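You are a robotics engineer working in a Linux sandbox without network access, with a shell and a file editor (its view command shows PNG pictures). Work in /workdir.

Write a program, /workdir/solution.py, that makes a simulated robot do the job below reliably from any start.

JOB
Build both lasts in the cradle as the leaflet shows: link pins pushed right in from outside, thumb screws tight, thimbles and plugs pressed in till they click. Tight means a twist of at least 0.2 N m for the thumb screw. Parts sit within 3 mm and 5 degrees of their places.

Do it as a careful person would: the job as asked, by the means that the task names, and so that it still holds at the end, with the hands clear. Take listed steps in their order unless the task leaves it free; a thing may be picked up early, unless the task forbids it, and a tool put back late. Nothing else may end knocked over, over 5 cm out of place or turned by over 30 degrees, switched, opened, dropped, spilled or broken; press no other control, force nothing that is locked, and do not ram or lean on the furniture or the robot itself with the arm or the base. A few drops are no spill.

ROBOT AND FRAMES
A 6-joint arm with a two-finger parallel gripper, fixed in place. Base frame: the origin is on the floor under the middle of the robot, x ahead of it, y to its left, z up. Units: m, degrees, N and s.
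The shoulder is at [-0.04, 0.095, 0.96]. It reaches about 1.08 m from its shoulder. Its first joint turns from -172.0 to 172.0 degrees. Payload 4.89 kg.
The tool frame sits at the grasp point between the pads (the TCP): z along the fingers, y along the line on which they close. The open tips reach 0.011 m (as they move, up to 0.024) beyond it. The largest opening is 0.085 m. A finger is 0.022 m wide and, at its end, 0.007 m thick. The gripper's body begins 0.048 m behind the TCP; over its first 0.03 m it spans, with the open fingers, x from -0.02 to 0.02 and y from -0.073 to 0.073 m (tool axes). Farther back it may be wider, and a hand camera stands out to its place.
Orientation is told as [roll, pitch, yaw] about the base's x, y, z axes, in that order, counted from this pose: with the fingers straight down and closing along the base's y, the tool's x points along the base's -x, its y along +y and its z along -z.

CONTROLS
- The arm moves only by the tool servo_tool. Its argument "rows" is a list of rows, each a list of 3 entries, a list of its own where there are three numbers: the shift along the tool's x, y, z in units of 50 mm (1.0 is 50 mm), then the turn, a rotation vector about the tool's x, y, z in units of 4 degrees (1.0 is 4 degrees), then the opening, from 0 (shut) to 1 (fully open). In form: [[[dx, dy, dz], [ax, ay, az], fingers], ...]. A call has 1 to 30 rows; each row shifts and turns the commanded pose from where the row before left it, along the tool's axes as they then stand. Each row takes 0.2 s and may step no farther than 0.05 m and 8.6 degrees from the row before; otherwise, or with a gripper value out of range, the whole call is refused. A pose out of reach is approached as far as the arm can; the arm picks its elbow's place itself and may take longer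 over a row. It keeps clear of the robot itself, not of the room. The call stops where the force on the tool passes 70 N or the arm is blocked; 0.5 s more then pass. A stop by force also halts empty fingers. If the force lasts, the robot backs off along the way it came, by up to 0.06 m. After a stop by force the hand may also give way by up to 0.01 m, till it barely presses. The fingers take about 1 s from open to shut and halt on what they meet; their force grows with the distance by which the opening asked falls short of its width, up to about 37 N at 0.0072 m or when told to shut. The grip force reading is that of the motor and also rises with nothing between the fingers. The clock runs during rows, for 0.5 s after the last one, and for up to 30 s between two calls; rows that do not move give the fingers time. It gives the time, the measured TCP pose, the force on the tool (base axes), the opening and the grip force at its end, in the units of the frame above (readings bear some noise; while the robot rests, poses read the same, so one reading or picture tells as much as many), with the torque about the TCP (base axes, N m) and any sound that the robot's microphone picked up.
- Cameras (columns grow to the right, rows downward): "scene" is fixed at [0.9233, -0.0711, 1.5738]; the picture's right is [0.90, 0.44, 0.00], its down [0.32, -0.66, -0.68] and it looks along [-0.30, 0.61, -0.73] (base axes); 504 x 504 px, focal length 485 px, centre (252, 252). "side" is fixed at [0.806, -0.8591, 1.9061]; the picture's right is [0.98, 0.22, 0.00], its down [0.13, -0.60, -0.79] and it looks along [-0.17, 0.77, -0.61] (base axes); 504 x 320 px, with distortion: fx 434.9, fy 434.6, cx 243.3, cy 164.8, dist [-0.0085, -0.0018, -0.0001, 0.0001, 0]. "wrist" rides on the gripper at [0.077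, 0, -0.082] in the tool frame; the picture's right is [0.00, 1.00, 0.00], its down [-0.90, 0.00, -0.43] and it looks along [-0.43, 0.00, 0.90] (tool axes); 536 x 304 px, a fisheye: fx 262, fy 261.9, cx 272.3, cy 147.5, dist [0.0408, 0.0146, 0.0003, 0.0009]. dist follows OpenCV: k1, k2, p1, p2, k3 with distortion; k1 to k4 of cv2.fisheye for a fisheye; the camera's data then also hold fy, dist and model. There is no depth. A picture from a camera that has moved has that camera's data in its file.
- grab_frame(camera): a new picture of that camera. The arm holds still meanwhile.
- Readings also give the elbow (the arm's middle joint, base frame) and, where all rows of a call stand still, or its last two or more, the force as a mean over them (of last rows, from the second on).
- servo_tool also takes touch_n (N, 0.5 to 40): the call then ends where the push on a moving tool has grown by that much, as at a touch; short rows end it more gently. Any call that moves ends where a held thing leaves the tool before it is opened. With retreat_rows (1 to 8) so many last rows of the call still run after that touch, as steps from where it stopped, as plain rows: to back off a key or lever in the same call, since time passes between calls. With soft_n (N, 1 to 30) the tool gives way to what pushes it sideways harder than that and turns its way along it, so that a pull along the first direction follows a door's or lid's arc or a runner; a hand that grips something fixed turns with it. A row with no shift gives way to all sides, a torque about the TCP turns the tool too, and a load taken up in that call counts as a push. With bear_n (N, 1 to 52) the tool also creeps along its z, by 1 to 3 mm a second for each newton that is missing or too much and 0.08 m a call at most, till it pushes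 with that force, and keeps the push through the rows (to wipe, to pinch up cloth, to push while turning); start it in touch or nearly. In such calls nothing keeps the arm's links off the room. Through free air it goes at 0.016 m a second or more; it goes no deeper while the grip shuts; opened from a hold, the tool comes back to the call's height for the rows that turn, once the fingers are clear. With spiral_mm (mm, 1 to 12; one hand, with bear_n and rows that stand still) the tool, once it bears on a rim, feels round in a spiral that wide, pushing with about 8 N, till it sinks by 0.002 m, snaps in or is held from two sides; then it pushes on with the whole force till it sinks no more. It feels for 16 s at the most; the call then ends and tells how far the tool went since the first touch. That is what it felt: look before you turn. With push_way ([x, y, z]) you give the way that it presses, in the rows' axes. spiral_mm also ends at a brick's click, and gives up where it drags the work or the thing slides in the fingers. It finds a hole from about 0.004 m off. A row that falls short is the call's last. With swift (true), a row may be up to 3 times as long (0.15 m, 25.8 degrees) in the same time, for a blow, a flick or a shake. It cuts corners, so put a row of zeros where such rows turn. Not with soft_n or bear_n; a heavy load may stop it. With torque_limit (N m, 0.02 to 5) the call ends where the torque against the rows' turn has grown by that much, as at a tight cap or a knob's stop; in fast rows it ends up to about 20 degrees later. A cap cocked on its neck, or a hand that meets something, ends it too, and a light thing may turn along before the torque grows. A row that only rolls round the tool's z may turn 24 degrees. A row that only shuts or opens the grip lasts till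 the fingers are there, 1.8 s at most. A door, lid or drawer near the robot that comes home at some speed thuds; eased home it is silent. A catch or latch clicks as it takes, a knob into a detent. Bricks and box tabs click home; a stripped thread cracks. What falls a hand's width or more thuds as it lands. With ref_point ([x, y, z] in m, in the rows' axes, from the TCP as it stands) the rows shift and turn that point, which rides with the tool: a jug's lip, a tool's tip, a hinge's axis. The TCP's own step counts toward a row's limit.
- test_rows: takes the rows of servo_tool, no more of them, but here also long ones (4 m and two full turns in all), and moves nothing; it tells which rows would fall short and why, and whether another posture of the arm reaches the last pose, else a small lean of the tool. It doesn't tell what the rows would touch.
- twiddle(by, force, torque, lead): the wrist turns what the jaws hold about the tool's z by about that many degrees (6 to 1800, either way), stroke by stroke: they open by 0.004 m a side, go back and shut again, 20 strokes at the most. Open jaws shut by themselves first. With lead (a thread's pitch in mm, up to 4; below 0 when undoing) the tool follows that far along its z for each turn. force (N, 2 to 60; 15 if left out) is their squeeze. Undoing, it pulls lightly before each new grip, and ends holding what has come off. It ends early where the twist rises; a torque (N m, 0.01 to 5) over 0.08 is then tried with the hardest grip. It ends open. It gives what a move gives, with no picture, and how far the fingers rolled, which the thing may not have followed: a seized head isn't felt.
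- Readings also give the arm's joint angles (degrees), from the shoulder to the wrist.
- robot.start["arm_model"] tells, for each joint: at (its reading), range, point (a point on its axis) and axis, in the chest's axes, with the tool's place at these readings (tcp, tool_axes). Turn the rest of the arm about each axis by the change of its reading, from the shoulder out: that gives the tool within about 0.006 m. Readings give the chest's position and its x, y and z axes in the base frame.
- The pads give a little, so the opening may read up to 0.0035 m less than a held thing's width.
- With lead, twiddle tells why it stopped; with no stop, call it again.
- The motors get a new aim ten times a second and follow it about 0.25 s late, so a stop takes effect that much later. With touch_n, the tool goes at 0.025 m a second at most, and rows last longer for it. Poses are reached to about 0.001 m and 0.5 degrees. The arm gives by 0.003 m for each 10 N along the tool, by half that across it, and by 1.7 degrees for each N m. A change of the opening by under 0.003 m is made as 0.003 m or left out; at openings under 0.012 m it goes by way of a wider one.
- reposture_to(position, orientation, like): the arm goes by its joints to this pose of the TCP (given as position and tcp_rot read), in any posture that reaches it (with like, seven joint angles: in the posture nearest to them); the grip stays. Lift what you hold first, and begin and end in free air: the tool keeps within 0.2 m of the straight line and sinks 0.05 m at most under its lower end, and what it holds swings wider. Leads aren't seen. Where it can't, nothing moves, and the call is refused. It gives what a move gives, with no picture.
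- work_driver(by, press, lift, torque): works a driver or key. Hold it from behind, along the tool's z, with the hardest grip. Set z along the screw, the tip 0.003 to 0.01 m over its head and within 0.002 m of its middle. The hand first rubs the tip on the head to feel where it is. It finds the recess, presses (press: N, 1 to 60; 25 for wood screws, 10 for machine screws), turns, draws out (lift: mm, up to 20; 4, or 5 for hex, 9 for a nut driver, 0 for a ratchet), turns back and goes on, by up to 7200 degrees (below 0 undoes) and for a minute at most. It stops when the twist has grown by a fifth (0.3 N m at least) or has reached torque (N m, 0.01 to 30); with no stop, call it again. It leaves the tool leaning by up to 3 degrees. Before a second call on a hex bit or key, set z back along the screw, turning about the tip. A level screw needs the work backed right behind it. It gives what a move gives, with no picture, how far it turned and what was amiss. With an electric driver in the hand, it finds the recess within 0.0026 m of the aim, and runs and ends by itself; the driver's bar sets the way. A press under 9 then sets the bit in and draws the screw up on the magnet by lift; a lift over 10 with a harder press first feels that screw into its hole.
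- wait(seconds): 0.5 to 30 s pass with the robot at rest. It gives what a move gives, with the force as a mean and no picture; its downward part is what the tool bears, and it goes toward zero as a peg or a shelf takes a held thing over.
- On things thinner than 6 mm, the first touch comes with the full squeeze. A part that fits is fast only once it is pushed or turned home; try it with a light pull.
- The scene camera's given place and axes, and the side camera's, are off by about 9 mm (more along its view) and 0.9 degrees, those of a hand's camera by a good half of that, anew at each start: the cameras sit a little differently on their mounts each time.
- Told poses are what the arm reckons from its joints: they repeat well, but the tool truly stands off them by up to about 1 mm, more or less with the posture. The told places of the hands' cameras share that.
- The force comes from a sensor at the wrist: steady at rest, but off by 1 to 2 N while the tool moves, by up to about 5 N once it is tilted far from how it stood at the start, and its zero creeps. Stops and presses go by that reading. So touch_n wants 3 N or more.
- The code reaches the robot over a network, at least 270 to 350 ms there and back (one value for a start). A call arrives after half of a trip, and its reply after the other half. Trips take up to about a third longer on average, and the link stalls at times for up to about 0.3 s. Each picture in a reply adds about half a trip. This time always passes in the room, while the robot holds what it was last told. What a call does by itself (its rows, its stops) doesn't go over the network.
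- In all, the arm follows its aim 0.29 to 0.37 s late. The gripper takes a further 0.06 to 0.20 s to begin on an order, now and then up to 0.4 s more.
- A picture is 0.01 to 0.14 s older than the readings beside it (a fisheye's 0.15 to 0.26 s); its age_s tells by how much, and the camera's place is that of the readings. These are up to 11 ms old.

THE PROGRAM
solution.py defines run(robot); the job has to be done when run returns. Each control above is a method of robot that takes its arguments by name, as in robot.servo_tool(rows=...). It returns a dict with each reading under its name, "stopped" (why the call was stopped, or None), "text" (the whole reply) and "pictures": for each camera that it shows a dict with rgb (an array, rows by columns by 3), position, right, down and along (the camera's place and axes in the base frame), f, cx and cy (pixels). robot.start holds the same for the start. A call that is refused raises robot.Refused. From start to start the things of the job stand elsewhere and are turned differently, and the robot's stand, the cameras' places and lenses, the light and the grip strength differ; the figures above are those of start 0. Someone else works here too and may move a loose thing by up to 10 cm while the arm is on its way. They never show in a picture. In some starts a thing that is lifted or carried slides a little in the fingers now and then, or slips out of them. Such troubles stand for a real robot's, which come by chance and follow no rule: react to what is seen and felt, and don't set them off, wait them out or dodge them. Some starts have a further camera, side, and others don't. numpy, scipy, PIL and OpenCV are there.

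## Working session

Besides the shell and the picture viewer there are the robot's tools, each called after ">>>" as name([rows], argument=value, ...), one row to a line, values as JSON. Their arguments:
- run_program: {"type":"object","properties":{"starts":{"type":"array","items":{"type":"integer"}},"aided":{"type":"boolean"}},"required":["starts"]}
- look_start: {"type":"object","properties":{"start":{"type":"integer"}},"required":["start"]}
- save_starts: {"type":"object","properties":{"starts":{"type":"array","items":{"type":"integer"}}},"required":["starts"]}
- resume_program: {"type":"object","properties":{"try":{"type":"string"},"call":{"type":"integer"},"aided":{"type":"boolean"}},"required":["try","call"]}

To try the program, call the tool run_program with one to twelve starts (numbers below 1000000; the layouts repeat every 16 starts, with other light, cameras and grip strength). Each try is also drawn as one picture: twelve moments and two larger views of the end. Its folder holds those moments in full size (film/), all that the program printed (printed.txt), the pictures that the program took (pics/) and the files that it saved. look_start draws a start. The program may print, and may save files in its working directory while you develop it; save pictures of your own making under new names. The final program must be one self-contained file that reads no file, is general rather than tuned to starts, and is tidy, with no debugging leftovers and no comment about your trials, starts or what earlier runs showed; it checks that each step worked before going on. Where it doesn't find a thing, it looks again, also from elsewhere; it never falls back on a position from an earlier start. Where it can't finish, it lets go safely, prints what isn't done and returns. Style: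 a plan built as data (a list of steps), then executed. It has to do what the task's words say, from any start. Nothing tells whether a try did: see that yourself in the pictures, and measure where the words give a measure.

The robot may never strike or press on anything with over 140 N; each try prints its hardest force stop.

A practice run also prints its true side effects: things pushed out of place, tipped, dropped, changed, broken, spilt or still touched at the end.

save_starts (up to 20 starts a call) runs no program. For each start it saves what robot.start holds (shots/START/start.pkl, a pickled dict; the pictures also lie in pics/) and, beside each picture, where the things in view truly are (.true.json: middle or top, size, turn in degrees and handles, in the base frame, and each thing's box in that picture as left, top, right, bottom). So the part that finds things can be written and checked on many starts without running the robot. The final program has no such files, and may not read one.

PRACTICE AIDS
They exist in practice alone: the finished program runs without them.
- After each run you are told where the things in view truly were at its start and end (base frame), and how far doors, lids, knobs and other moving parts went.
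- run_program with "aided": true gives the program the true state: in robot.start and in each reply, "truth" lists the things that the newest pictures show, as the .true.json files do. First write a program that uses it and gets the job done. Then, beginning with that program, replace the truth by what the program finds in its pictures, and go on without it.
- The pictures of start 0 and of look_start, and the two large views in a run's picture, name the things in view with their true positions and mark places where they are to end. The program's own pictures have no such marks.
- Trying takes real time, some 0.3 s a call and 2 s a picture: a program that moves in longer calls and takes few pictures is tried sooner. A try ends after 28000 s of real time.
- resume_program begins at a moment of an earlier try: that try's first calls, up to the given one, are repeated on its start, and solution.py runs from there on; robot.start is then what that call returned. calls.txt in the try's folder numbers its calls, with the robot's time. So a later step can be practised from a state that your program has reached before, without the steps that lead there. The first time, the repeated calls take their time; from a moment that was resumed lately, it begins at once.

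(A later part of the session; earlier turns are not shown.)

View /tmp/a.png

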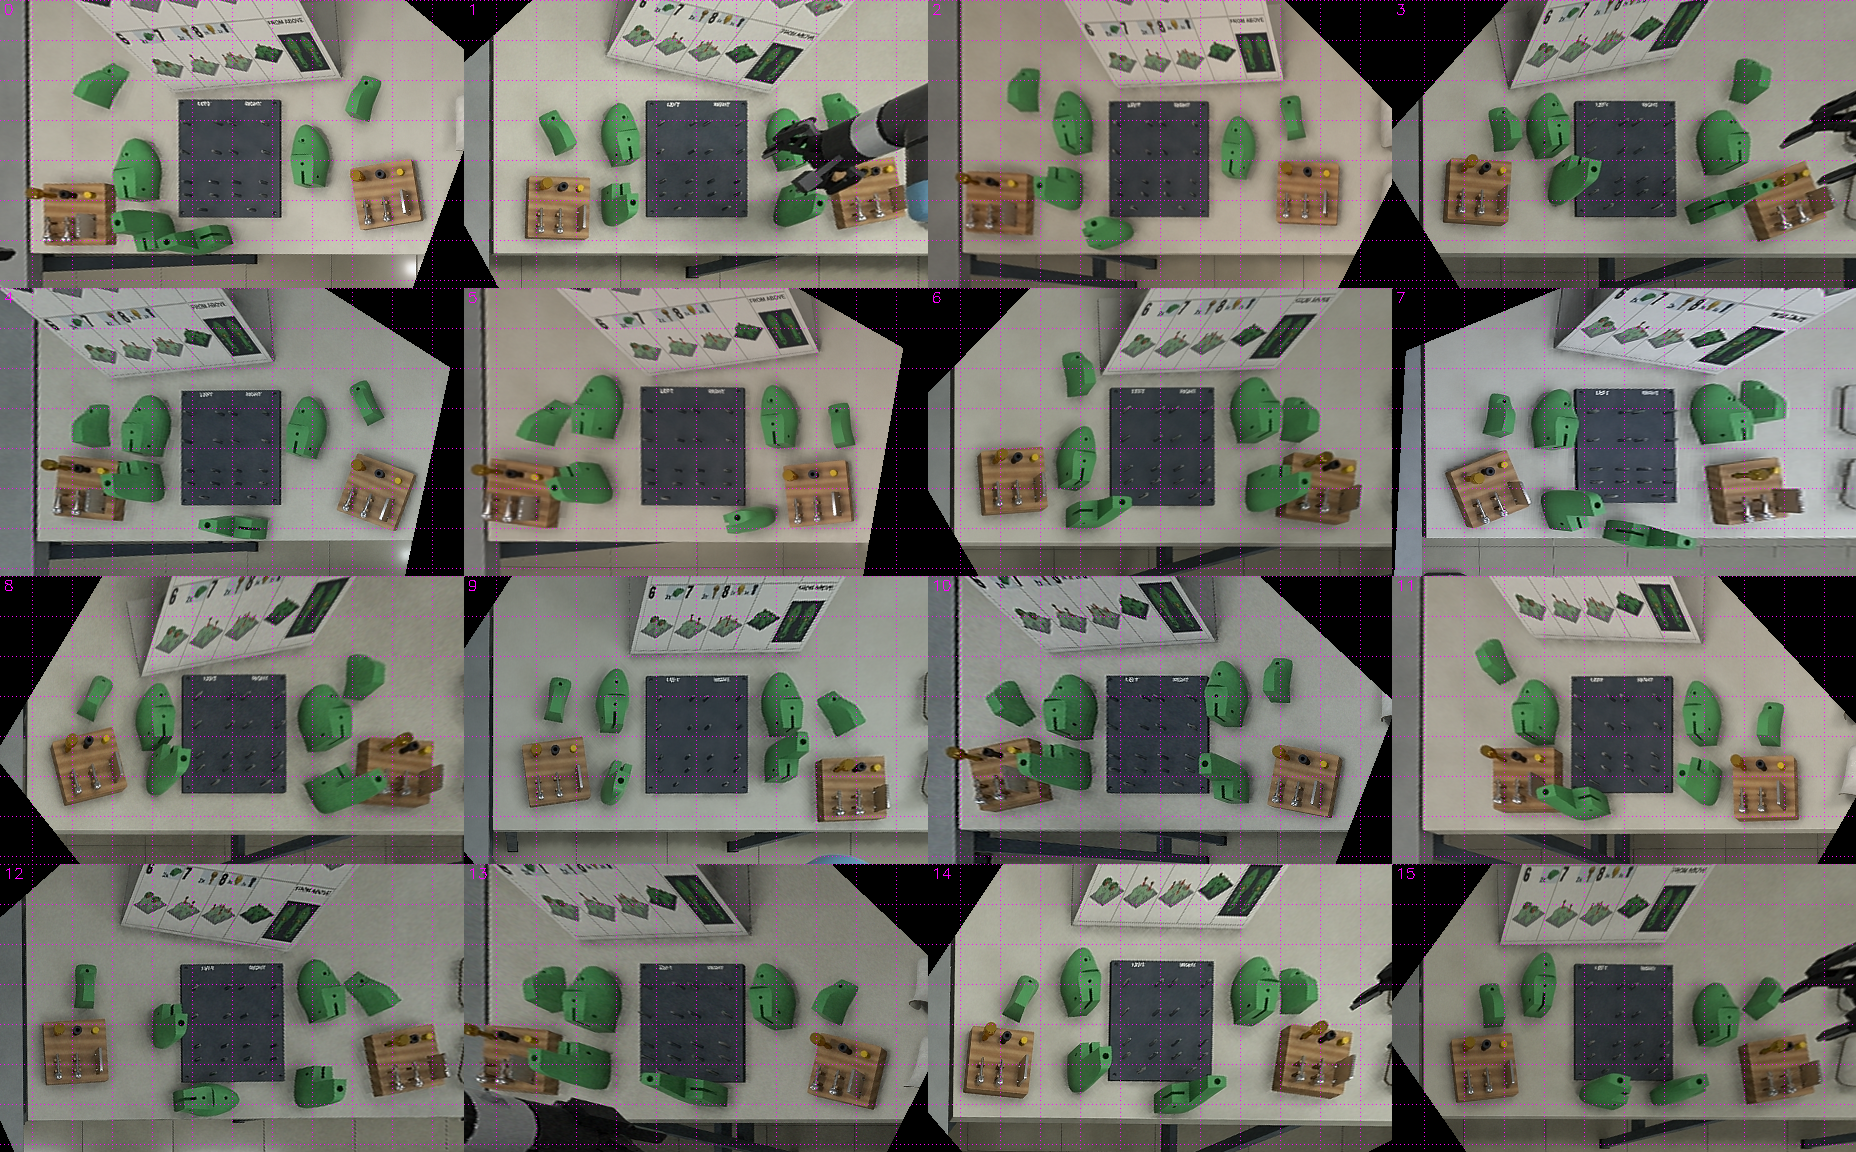

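```bash
cd /workdir; ls; ls src dev runs; cat src/a_geometry.py src/b_shapes.py
```

```text
dev
pics
runs
shots
solution.py
src
start0
dev:
_all.py
arm0.py
arm1.py
cal0.py
cal6.py
calb0.py
calb6.py
carve.pkl
carve.py
cradles.pkl
ex1.py
ex2.py
ex3.py
ex4.py
ex5.py
fit0.py
fitshape.py
geo.py
he0.npy
he6.npy
lib.py
rect.py
shape0.py
shape_cone.pkl
shape_fore.pkl
shape_heel.pkl
survey0.pkl
survey6.pkl
t1.py
tr.py
view.py

runs:
002_start0
003_start0
004_start0
005_start6
006_start6
007_start6

src:
a_geometry.py
b_shapes.py
c_vision.py
"""Builds a pair of shoe lasts in their cradle, in the order of the leaflet.

The things are found by fitting their known shapes to the hand camera's pictures.
Lengths are in metres, angles in degrees; the tables of shapes are in millimetres.
"""
import math
from dataclasses import dataclass, field

import cv2
import numpy as np
from scipy.spatial.transform import Rotation

MM = 1e-3
BENCH_Z = 0.74
X, Y, Z = np.eye(3)
FINGERS_DOWN = np.diag([-1.0, 1.0, -1.0, 1.0])


class Trouble(Exception):
    """A step did not work."""


# ---------------------------------------------------------------- frames

def frame(p=(0, 0, 0), yaw=0.0, pitch=0.0, roll=0.0):
    T = np.eye(4)
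    T[:3, :3] = Rotation.from_euler("xyz", [roll, pitch, yaw], degrees=True).as_matrix()
    T[:3, 3] = p
    return T


def mm(x=0.0, y=0.0, z=0.0, **turns):
    return frame((x * MM, y * MM, z * MM), **turns)


def nudge(v):
    """The frame of a shift in mm and a rotation vector in degrees."""
    T = np.eye(4)
    T[:3, :3] = cv2.Rodrigues(np.radians(np.asarray(v[3:6], float)))[0]
    T[:3, 3] = np.asarray(v[:3]) * MM
    return T


def offset(A, B):
    """Where B stands in A: the shift in mm and the rotation vector in degrees."""
    D = inv(A) @ B
    return np.r_[D[:3, 3] / MM, Rotation.from_matrix(D[:3, :3]).as_rotvec(degrees=True)]


def inv(T):
    U = np.eye(4)
    U[:3, :3] = T[:3, :3].T
    U[:3, 3] = -T[:3, :3].T @ T[:3, 3]
    return U


def apply(T, points):
    return np.asarray(points, float) @ T[:3, :3].T + T[:3, 3]


def shifted(T, by):
    U = T.copy()
    U[:3, 3] += by
    return U


def heading(T):
    return math.degrees(math.atan2(T[1, 0], T[0, 0]))


def unit(v):
    return v / (np.linalg.norm(v, axis=-1, keepdims=True) + 1e-12)


def wrap(angle):
    return (angle + 180.0) % 360.0 - 180.0


def norm(v):
    return float(np.linalg.norm(v))


# ---------------------------------------------------------------- shapes

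# A last's frame lies on the sole, in the joint between heel part and forepart, x towards the toe.
# Each row is a cross-section: x, its middle's y, its height, and its half widths at LEVELS of that height.
LEVELS = np.array([0, 0.12, 0.3, 0.5, 0.7, 0.88, 1.0])
RIGHT_FOREPART = [
    (0, 0, 50, 21.5, 24.4, 25.1, 25.0, 24.0, 22.5, 21.1),
    (12, 0, 50, 23.3, 25.9, 26.5, 26.2, 25.0, 23.6, 22.3),
    (28, 0, 50, 26.8, 29.2, 30.0, 29.4, 27.7, 26.3, 24.2),
    (45, 0.4, 50, 31.9, 34.8, 35.5, 34.6, 32.6, 29.2, 26.3),
    (57, 0.7, 50, 36.0, 39.1, 39.4, 38.0, 34.5, 30.3, 27.0),
    (66, 1.0, 50, 37.6, 40.4, 40.6, 38.9, 35.0, 29.1, 24.2),
    (66.2, 1.0, 56.9, 37.6, 40.6, 40.5, 38.0, 32.3, 24.1, 13.3),
    (80, 1.7, 50.8, 37.4, 40.0, 39.8, 37.7, 31.6, 22.1, 12.2),
    (95, 2.5, 45.4, 36.4, 38.6, 38.4, 36.3, 30.3, 20.3, 11.9),
    (110, 3.5, 40.9, 31.6, 34.3, 34.6, 33.0, 28.0, 19.5, 11.9),
    (124, 4.6, 34.8, 24.8, 28.1, 28.6, 28.0, 25.0, 19.7, 13.3),
    (136, 5.6, 32.3, 14.8, 18.8, 21.3, 21.1, 18.8, 14.2, 6.8),
    (144, 6.4, 26.5, 5.1, 8.0, 12.4, 13.6, 12.7, 9.9, 4.2),
    (148.8, 7.0, 20.4, 0.3, 0.6, 3.1, 4.8, 4.2, 3.7, 2.0)]
HEEL_PART = [
    (-93.5, 0, 63.8, 0.5, 5.2, 7.6, 7.5, 6.2, 4.8, 1.0),
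    (-92, 0, 73.2, 1.4, 10.7, 11.1, 9.5, 7.7, 6.6, 5.2),
    (-86, 0, 90, 16.6, 18.6, 18.4, 16.2, 12.9, 10.4, 9.1),
    (-78, 0, 95, 20.0, 23.5, 23.3, 20.6, 16.2, 12.6, 10.9),
    (-68, 0, 95, 23.4, 26.7, 26.4, 23.7, 18.5, 15.1, 12.9),
    (-55, 0, 95, 24.0, 27.7, 27.5, 24.5, 19.5, 15.4, 13.4),
    (-40, 0, 95, 24.3, 28.2, 27.8, 25.0, 19.6, 15.4, 13.4),
    (-39.8, 0, 50, 24.3, 27.0, 28.4, 28.0, 26.8, 25.7, 23.9),
    (-26, 0, 50, 23.6, 26.2, 27.6, 26.9, 26.1, 24.8, 23.6),
    (-12, 0, 50, 22.4, 24.7, 26.0, 26.0, 24.8, 23.3, 22.3),
    (0, 0, 50, 21.5, 23.7, 25.3, 25.1, 24.0, 22.4, 21.2)]
CONE_BLOCK = [
    (0, 0, 45, 23.8, 22.7, 20.4, 18.3, 16.3, 14.5, 13.3),
    (15, 0, 45, 23.2, 21.7, 19.7, 18.0, 16.0, 14.9, 12.9),
    (30, 0, 44.2, 21.7, 20.5, 19.0, 17.5, 16.3, 14.3, 12.5),
    (42, 0, 43.2, 21.2, 20.5, 19.6, 18.2, 16.2, 13.8, 12.2),
    (54, 0, 38.3, 22.5, 22.0, 20.8, 18.3, 16.0, 13.9, 12.2),
    (66, 0, 31.0, 23.9, 23.3, 21.1, 19.0, 16.8, 14.3, 11.1),
    (76, 0, 25.4, 25.0, 24.0, 22.3, 20.2, 17.5, 13.8, 9.6),
    (76.2, 0, 16.5, 25.1, 24.2, 23.0, 21.8, 20.6, 18.4, 17.0),
    (88, 0, 15.7, 26.6, 26.0, 24.3, 21.8, 19.4, 17.3, 14.7),
    (97, 0, 11.8, 26.5, 25.5, 23.5, 21.5, 18.1, 14.6, 12.3),
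    (105.5, 0, 7.3, 23.8, 23.3, 20.9, 18.4, 15.8, 12.5, 10.1)]

# A colour is a weighting of white-balanced red, green and blue, and the least share of the
# brightest of the three that it has on the thing.
GREEN = (-0.8, 1.0, -0.2), 0.17
WOOD = (1.0, -0.2, -0.8), 0.17
YELLOW = (0.0, 1.0, -1.35), 0.25
STEEL = (-0.62, 0.0, 1.0), 0.2
DARK = (-0.5, -0.3, -0.2), None
HOLE = (0.0, -1.0, 0.0), None


class Shape:
    """A closed mesh through rings of corners, with the rims of its dark holes and slots."""

    def __init__(self, rings, colour, marks=()):
        rings = np.asarray(rings, float) * MM
        count, m = rings.shape[:2]
        self.colour, self.corners = colour, rings.reshape(-1, 3)
        faces = []
        for i in range(count - 1):
            for k in range(m):
                a, b = i * m + k, i * m + (k + 1) % m
                c, d = b + m, a + m
                faces += [(a, b, c), (a, c, d)] if k < m // 2 else [(a, b, d), (b, c, d)]
        last = (count - 1) * m
        for k in range(1, m - 1):
            faces += [(0, k + 1, k), (last, last + k, last + k + 1)]
        self.faces = np.array(faces)
        sides = {}
        for f, face in enumerate(faces):
            for k in range(3):
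                sides.setdefault(tuple(sorted((face[k], face[k - 1]))), []).extend((f, face[k - 2]))
        self.edges = np.array([ends + tuple(beside) for ends, beside in sides.items()])
        self.base = self.corners[self.faces[:, 0]]
        self.side1, self.side2 = (self.corners[self.faces[:, k]] - self.base for k in (1, 2))
        self.normals = np.cross(self.side1, self.side2)
        self.marks = [np.vstack(column) for column in zip(*marks)]
        self.middle = (self.corners.min(0) + self.corners.max(0)) / 2
        self.skin = self._skin()

    def _skin(self, gap=5 * MM):
        """Points all over the surface."""
        points = []
        for a, u, v in zip(self.base, self.side1, self.side2):
            n = math.ceil(max(norm(u), norm(v)) / gap)
            i, j = np.nonzero(np.add.outer(np.arange(n + 1), np.arange(n + 1)) <= n)
            points.append(a + np.outer(i, u) / n + np.outer(j, v) / n)
        points = np.vstack(points)
        return points[np.unique(np.round(points / (0.8 * gap)), axis=0, return_index=True)[1]]

    def hit(self, eye, rays):
        """The multiple of each ray at which it first meets the shape."""
        s = eye - self.base
        det = -(rays @ self.normals.T)
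        det[np.abs(det) < 1e-15] = 1e-15
        u, v = rays @ np.cross(self.side2, s).T / det, rays @ np.cross(s, self.side1).T / det
        t = (s * self.normals).sum(1) / det
        return np.where((u >= 0) & (v >= 0) & (u + v <= 1) & (t > 0), t, np.inf).min(1)

    def outline(self, eye):
        """Points of the outline seen from eye, with the way along it and the way out of it."""
        front = ((eye - self.base) * self.normals).sum(1) > 0
        edges = self.edges[front[self.edges[:, 2]] != front[self.edges[:, 4]]]
        along = self.corners[edges[:, 1]] - self.corners[edges[:, 0]]
        lengths = np.linalg.norm(along, axis=1)
        counts = np.floor(lengths / (0.015 * norm(eye - self.middle)) + 0.7).astype(int)
        share = np.concatenate([np.zeros(0)] + [(np.arange(n) + 0.5) / n for n in counts if n])
        edges, along = np.repeat(edges, counts, 0), np.repeat(along, counts, 0)
        points = self.corners[edges[:, 0]] + share[:, None] * along
        out = unit(np.cross(along, points - eye))
        out *= -np.sign(((self.corners[edges[:, 3]] - points) * out).sum(1))[:, None]
        free = np.isinf(self.hit(eye, points + 0.4 * MM * out - eye))
        return points[free], unit(along[free]), out[free]

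    def rims(self, eye):
        """Like outline, for the rims of the holes and slots that face eye."""
        if not self.marks:
            return np.zeros((3, 0, 3))
        points, along, out, facing = self.marks
        seen = ((unit(eye - points) * facing).sum(1) > 0.45) & (self.hit(eye, points - eye) > 0.96)
        return points[seen], along[seen], out[seen]


def loft(sections, mirror=1):
    rings = []
    for x, middle, height, *half in sections:
        y = mirror * middle + np.r_[half, -np.array(half[::-1])]
        rings.append(np.c_[np.full(len(y), x), y, height * np.r_[LEVELS, LEVELS[::-1]]])
    return rings


def turned(profile, sides=20):
    """Rings about z for a list of (z, radius)."""
    a = np.arange(sides) * 2 * np.pi / sides
    return [np.c_[r * np.cos(a), r * np.sin(a), np.full(sides, z)] for z, r in profile]


def slab(length, width, low, high, corner):
    a, b = length / 2, width / 2
    half = [(a, corner - b), (a, b - corner), (a - corner, b), (corner - a, b)]
    return [[(x, y, z) for x, y in half + [(-x, -y) for x, y in half]] for z in (low, high)]


def hole(middle, radius, facing=Z):
    a = np.linspace(0, 2 * np.pi, max(12, int(4 * radius)), endpoint=False)
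    out = np.outer(np.cos(a), X) + np.outer(np.sin(a), np.cross(facing, X))
    return (np.array(middle) + radius * out) * MM, np.cross(facing, out), out, np.tile(facing, (len(a), 1))


def slot(end):
    """The rims of the link plate's slot, from the joint to its end."""
    way = np.sign(end)
    points = [(x, y, 50) for y in (3.5, -3.5) for x in np.linspace(4 * way, end - 3 * way, 8)]
    points += [(end, y, 50) for y in (-1, 0, 1)]
    out = np.array([Y] * 8 + [-Y] * 8 + [way * X] * 3)
    return np.array(points) * MM, np.cross(Z, out), out, np.tile(Z, (len(out), 1))


LEFT, RIGHT = 1, -1
PIN_X, PIN_Z, SCREW_X, PLUG_X, PLUG_Y, THIMBLE_X = 17.5, 35.3, 45.7, 104.6, -3.1, -60.8
CONE_X, CONE_HOLE_X, SHELF_Z = -39.5, 85.2, 50.0


def forepart(side):
    return Shape(loft(RIGHT_FOREPART, -side), GREEN, [
        slot(29.3), hole((SCREW_X, 0, 50), 4.0), hole((PLUG_X, PLUG_Y * side, 39), 4.1),
        hole((PIN_X, 25.8, PIN_Z), 3.4, Y), hole((PIN_X, -25.8, PIN_Z), 3.4, -Y)])


SHAPES = {
    "cradle": Shape(slab(290, 250, -6, 0, 2), DARK),
    "tray": Shape(slab(150, 150, 0, 20, 4), WOOD),
    "left forepart": forepart(LEFT),
    "right forepart": forepart(RIGHT),
    "heel part": Shape(loft(HEEL_PART), GREEN, [
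        slot(-29.3), hole((THIMBLE_X, 0, 95), 7.2),
        hole((-PIN_X, 24.4, PIN_Z), 3.4, Y), hole((-PIN_X, -24.4, PIN_Z), 3.4, -Y)]),
    "cone block": Shape(loft(CONE_BLOCK), GREEN, [hole((CONE_HOLE_X, 0, 15.9), 4.4)]),
}
```

```bash
cd /workdir; cat src/c_vision.py; cat dev/lib.py dev/view.py dev/tr.py dev/arm1.py
```

```text
# ---------------------------------------------------------------- pictures

class View:
    """A picture with its camera. mount is the camera's true frame in its told one."""

    def __init__(self, picture, white=(1, 1, 1), mount=np.eye(4)):
        axes = np.array([picture["right"], picture["down"], picture["along"]], float).T
        self.told = frame(picture["position"])
        self.told[:3, :3] = Rotation.from_matrix(axes).as_matrix()
        self.T = self.told @ mount
        self.focal = np.array([picture["f"], picture.get("fy", picture["f"])])
        self.centre = np.array([picture["cx"], picture["cy"]])
        self.fisheye = picture.get("model") == "fisheye"
        self.dist = np.r_[picture.get("dist", []), np.zeros(5)]
        self.rgb = (picture["rgb"] / np.asarray(white, float)).astype(np.float32)
        self.hidden = np.zeros(self.rgb.shape[:2], np.uint8)

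    def pixels(self, Q):
        """Where points given in the camera's frame show."""
        r = np.hypot(Q[..., 0], Q[..., 1]) + 1e-12
        angle, k = np.arctan2(r, Q[..., 2]), self.dist
        t = angle if self.fisheye else np.tan(np.minimum(angle, 1.2))
        s = t * t
        bent = t * (1 + s * (k[0] + s * (k[1] + (s * (k[2] + s * k[3]) if self.fisheye else 0))))
        return Q[..., :2] * (bent / r)[..., None] * self.focal + self.centre

    def project(self, points):
        return self.pixels(apply(inv(self.T), points))

    def shows(self, uv, margin=4):
        size = np.array(self.hidden.shape[::-1])
        at = np.clip(np.round(uv), 0, size - 1).astype(int)
        return ((uv >= margin) & (uv < size - margin)).all(-1) & (self.hidden[at[..., 1], at[..., 0]] == 0)

    def sample(self, uv):
        flat = np.atleast_3d(uv.T).T.astype(np.float32)
        found = cv2.remap(self.rgb, flat, None, cv2.INTER_CUBIC, borderMode=cv2.BORDER_REPLICATE)
        return found.reshape(uv.shape[:-1] + (3,))

    def hide(self, points):
        """Leaves out what the convex hull of these points covers."""
        hull = cv2.convexHull(np.round(self.project(points)).astype(np.int32))
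        cv2.fillConvexPoly(self.hidden, hull, 1)


def has_colour(rgb, colour):
    weights, least = colour
    return rgb @ np.float32(weights) > least * (rgb.max(-1) + 10)


SLOPE = np.float32([[1, 2, 2, 1.5, 0, -1.5, -2, -2, -1]])


@dataclass
class Edges:
    """Points of a shape and the edges found for them in one view."""
    points: np.ndarray
    found: np.ndarray
    across: np.ndarray
    sought: int


def find_edges(view, seen, curve, colour, reach):
    """Looks across a curve of a shape, up to reach pixels, for where its colour ends."""
    points, along, out = curve
    uv, ahead, aside = (view.pixels(apply(seen, points + 0.1 * MM * way)) for way in (0, along, out))
    along = unit(ahead - uv)
    across = along[:, ::-1] * (1, -1)
    across *= np.sign(((aside - uv) * across).sum(1))[:, None]
    shown = view.shows(uv) & view.shows(uv + 3 * across) & view.shows(uv - 3 * across)
    points, uv, along, across = points[shown], uv[shown], along[shown], across[shown]
    if not len(points):
        return Edges(points, uv, across, 0)
    steps = np.arange(-reach - 3, reach + 3.1, 0.5)
    line = uv[:, None] + steps[:, None] * across[:, None]
    rgb = sum(view.sample(line + k * along[:, None]) for k in (-1, 0, 1)) / 3
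    value = rgb @ np.float32(colour[0])
    drop = cv2.filter2D(value, -1, SLOPE)
    inner, outer = value[:, :-12], value[:, 12:]
    if colour[1] is None:
        fits = inner > 0.65 * outer
    else:
        fits = has_colour(rgb[:, :-12], colour) & (outer < 0.4 * inner)
    merit = np.where(fits, drop[:, 6:-6], 0) * np.exp(-0.5 * (steps[6:-6] / reach) ** 2)
    rows, i = np.arange(len(uv)), merit.argmax(1) + 6
    good = merit[rows, i - 6] > 0
    for _ in range(3):
        i = np.clip(i + (drop[rows, i + 1] > drop[rows, i]) - (drop[rows, i - 1] > drop[rows, i]), 2, len(steps) - 3)
    a, b, c = drop[rows, i - 1], drop[rows, i], drop[rows, i + 1]
    good &= (b >= a) & (b >= c)
    at = steps[i] + 0.25 * (a - c) / np.minimum(a - 2 * b + c, -1e-6)
    return Edges(points[good], (uv + at[:, None] * across)[good], across[good], len(uv))


@dataclass
class Fit:
    values: np.ndarray
    support: float
    error: float
    count: int
    doubt: np.ndarray
    T: np.ndarray = None


def fit(sights, spread, reach):
    """Finds the values at which shapes lie best on the edges in the pictures.

    sights(values) lists (view, shape, the shape's frame in the camera's); the values are
    expected within spread of zero, and the edges within reach pixels.
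    """
    spread = np.asarray(spread, float)
    values, free = np.zeros(len(spread)), np.flatnonzero(spread)
    reaches = [reach]
    while reaches[-1] > 2:
        reaches.append(max(2, int(reaches[-1] * 0.65)))
    for reach in reaches + [2]:
        edges = []
        for k, (view, shape, seen) in enumerate(sights(values)):
            eye = inv(seen)[:3, 3]
            edges.append((k, 0.1, find_edges(view, seen, shape.outline(eye), shape.colour, reach)))
            edges.append((k, 0.28, find_edges(view, seen, shape.rims(eye), HOLE, min(reach, 4))))

        def misses(v):
            now = sights(v)
            return np.concatenate([((now[k][0].pixels(apply(now[k][2], e.points)) - e.found) * e.across).sum(1) - shrink
                                   for k, shrink, e in edges])

        miss = misses(values)
        slopes = np.stack([(misses(values + 0.01 * step) - miss) / 0.01 for step in np.eye(len(values))[free]], 1)
        change, prior = np.zeros(len(free)), np.diag(spread[free] ** -2.0)
        for _ in range(6):
            weights = 0.5 / (1 + ((miss + slopes @ change) / (0.25 * reach)) ** 2)
            normal = (slopes.T * weights) @ slopes + prior
            change = -np.linalg.solve(normal, (slopes.T * weights) @ miss + prior @ values[free])
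        values[free] += change
    miss = np.abs(miss + slopes @ change)
    doubt = np.zeros(len(spread))
    doubt[free] = np.sqrt(np.diag(np.linalg.inv(normal)))
    sought = sum(e.sought for _, _, e in edges)
    return Fit(values, (miss < 1.2).sum() / max(sought, 1), float(np.minimum(miss, 1.5).mean()) if len(miss) else 9.0,
               int((miss < 1.2).sum()), doubt)


ON_BENCH = (30, 30, 0, 0, 0, 20)


def locate(shape, T, views, spread=ON_BENCH, reach=10):
    """Refines the frame T of a shape; spread tells how far it may shift and turn about the shape's middle."""
    about, back = T @ frame(shape.middle), frame(-shape.middle)
    cameras = [inv(view.T) for view in views]

    def sights(v):
        now = about @ nudge(v) @ back
        return [(view, shape, camera @ now) for view, camera in zip(views, cameras)]

    result = fit(sights, spread, reach)
    result.T = about @ nudge(result.values) @ back
    return result


class Chart:
    """A grid over the bench, seen from above."""
    CELL = 0.005

    def __init__(self, T, half_x, half_y):
        self.T = T
        self.xs, self.ys = np.arange(-half_x, half_x, self.CELL), np.arange(-half_y, half_y, self.CELL)

    def look(self, view, z):
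        """The colours that a view shows at height z, and where it shows any."""
        gx, gy = np.meshgrid(self.xs, self.ys)
        uv = view.project(apply(self.T, np.dstack([gx, gy, np.full(gx.shape, z)])))
        return view.sample(uv), view.shows(uv, 1)

    def stencil(self, outline, yaw, size):
        mask = np.zeros((size, size), np.uint8)
        corners = apply(frame(yaw=yaw), outline)[:, :2] / self.CELL + size // 2
        cv2.fillConvexPoly(mask, cv2.convexHull(np.round(corners * 16).astype(np.int32)), 1, shift=4)
        return mask

    def search(self, layers, yaws, count, apart, rim_weight):
        """The best places for outlines on maps, as (score, frame); layers lists (map, outline)."""
        size = 2 * int(max(np.abs(outline).max() for _, outline in layers) * 1.45 / self.CELL) + 9
        scores = []
        for yaw in yaws:
            total, area = 0, 0
            for chart, outline in layers:
                inside = self.stencil(outline, yaw, size)
                rim = cv2.dilate(inside, np.ones((7, 7))) - cv2.dilate(inside, np.ones((3, 3)))
                total += cv2.filter2D(np.float32(chart), -1, np.float32(inside - rim * rim_weight * inside.sum() / rim.sum()),
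                                      borderType=cv2.BORDER_CONSTANT)
                area += inside.sum()
            scores.append(total / area)
        scores, found = np.array(scores), []
        for _ in range(count):
            k, j, i = np.unravel_index(scores.argmax(), scores.shape)
            found.append((scores[k, j, i], self.T @ frame((self.xs[i], self.ys[j], 0), yaws[k])))
            near = np.hypot(*np.meshgrid(self.xs - self.xs[i], self.ys - self.ys[j])) < apart
            scores[np.abs(wrap(yaws - yaws[k])) < 50] -= 9 * near
        return found


def cradle_candidates(view):
    """Places within reach where a view shows a dark plate of the cradle's size on a light bench."""
    chart = Chart(frame((0, 0, BENCH_Z + 6 * MM)), 1.15, 1.15)
    rgb, shown = chart.look(view, 0)
    grey, level = rgb.mean(-1), np.percentile(view.rgb.mean(-1), 75)
    plain = rgb.max(-1) - rgb.min(-1) < 0.16 * level
    dark = plain & (grey < 0.58 * level) & (grey > 0.15 * level)
    light = grey > 0.72 * level
    radius = np.hypot(*np.meshgrid(chart.xs, chart.ys))
    marks = shown * (radius > 0.3) * (radius < 1.12) * (1.0 * dark - 1.0 * light)
    found = chart.search([(marks, SHAPES["cradle"].corners)], np.arange(-90.0, 90, 5), 3, 0.15, 1.0)
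    toes_away = [(score, T if T[:3, 0] @ T[:3, 3] > 0 else T @ frame(yaw=180)) for score, T in found]
    return [(score, T) for score, T in toes_away if score > 0.7]


import glob as _g
exec(compile(''.join(open(f).read() for f in sorted(_g.glob('/workdir/src/[a-z]_*.py'))),'/workdir/dev/_all.py','exec'))
open('/workdir/dev/_all.py','w').write(''.join(open(f).read() for f in sorted(_g.glob('/workdir/src/[a-z]_*.py'))))
import pickle, time, glob
from view import *
np.set_printoptions(precision=2,suppress=True,linewidth=200)
def draw(view,items,k=3,box=None,gain=1.0):
    im=np.ascontiguousarray(np.clip(zoom(view.rgb*gain,k),0,255).astype(np.uint8))
    for shape,T in items:
        eye=apply(inv(T),view.T[:3,3])
        for c,col in ((shape.outline(eye),(255,0,0)),(shape.rims(eye),(255,255,0))):
            if len(c[0]):
                uv=view.project(apply(T,c[0]))
                for p,ok in zip(uv,view.shows(uv)): cv2.circle(im,tuple(np.round((p+.5)*k-.5).astype(int)),1,col if ok else (0,0,255),-1)
    return im if box is None else im[int(box[1]*k):int(box[3]*k),int(box[0]*k):int(box[2]*k)]
import numpy as np, cv2
from PIL import Image
def sheet(ims, cols, path='/tmp/a.png', labels=None):
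    h=max(i.shape[0] for i in ims); w=max(i.shape[1] for i in ims)
    rows=(len(ims)+cols-1)//cols
    W=np.zeros((h*rows,w*cols,3),np.uint8)
    for k,i in enumerate(ims):
        if i.ndim==2: i=np.dstack([i]*3)
        i=np.ascontiguousarray(np.clip(i,0,255).astype(np.uint8))
        if labels is not None: cv2.putText(i,str(labels[k]),(3,14),0,0.5,(255,0,255),1)
        W[(k//cols)*h:(k//cols)*h+i.shape[0],(k%cols)*w:(k%cols)*w+i.shape[1]]=i
    Image.fromarray(W).save(path)
def zoom(im,s,box=None):
    if box is not None: im=im[box[1]:box[3],box[0]:box[2]]
    return cv2.resize(im,None,fx=s,fy=s,interpolation=cv2.INTER_CUBIC)
import json, glob, numpy as np
def truth(i, root='shots'):
    out=[]
    for f in sorted(glob.glob(f'/workdir/{root}/{i}/pics/*.true.json')):
        for t in json.load(open(f))['things']:
            if not any(o['name']==t['name'] and np.linalg.norm(np.subtract(o['centre'],t['centre']))<0.005 for o in out): out.append(t)
    return out
STILL = [[0,0,0],[0,0,0]]
class Arm:
    def __init__(s, robot):
        s.r = robot; s.take(robot.start); s.sync(); s.g = min(1.0, robot.start['opening']/0.085)
    def take(s, rep):
        s.last = rep
        s.p = np.array(rep['position'], float); s.R = rpy2R(rep['tcp_rot']); s.F = np.array(rep['force'])
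        return rep
    def sync(s): s.cp, s.cR = s.p.copy(), s.R.copy()
    def rows_to(s, p0, R0_, p1, R1, g, step=0.04, turn=8.0):
        rv = Rot.from_matrix(R0_.T @ R1).as_rotvec(degrees=True)
        if np.hypot(rv[0], rv[1]) < 1e-6 and np.linalg.norm(p1-p0) < 1e-6: turn = max(turn, 20)
        n = max(1, math.ceil(np.linalg.norm(p1-p0)/step), math.ceil(np.linalg.norm(rv)/turn))
        rows = []; R = R0_; dR = Rot.from_rotvec(rv/n, degrees=True).as_matrix()
        for _ in range(n):
            rows.append([list(map(float, R.T @ (p1-p0)/n/0.05)), list(map(float, rv/n/4)), float(g)]); R = R @ dR
        return rows
    def path(s, poses, g=None, step=0.04, turn=8.0, settle=1, **kw):
        if g is not None: s.g = g
        rows = []; p0, Ra = s.cp, s.cR
        for p, R in poses:
            p = np.array(p, float); R = Ra if R is None else R
            rows += s.rows_to(p0, Ra, p, R, s.g, step, turn); p0, Ra = p, R
        rows += [STILL+[s.g]]*settle
        for i in range(0, len(rows), 30):
            rep = s.take(s.r.servo_tool(rows=rows[i:i+30], **kw))
            if rep['stopped']: break
        s.cp, s.cR = p0, Ra
        if rep['stopped'] or kw or np.linalg.norm(s.p-s.cp) > 0.003: s.sync()
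        return rep
    def move(s, p, R=None, **kw): return s.path([(p, R)], **kw)
    def grip(s, g):
        s.g = g; return s.take(s.r.servo_tool(rows=[STILL+[g]]))
```

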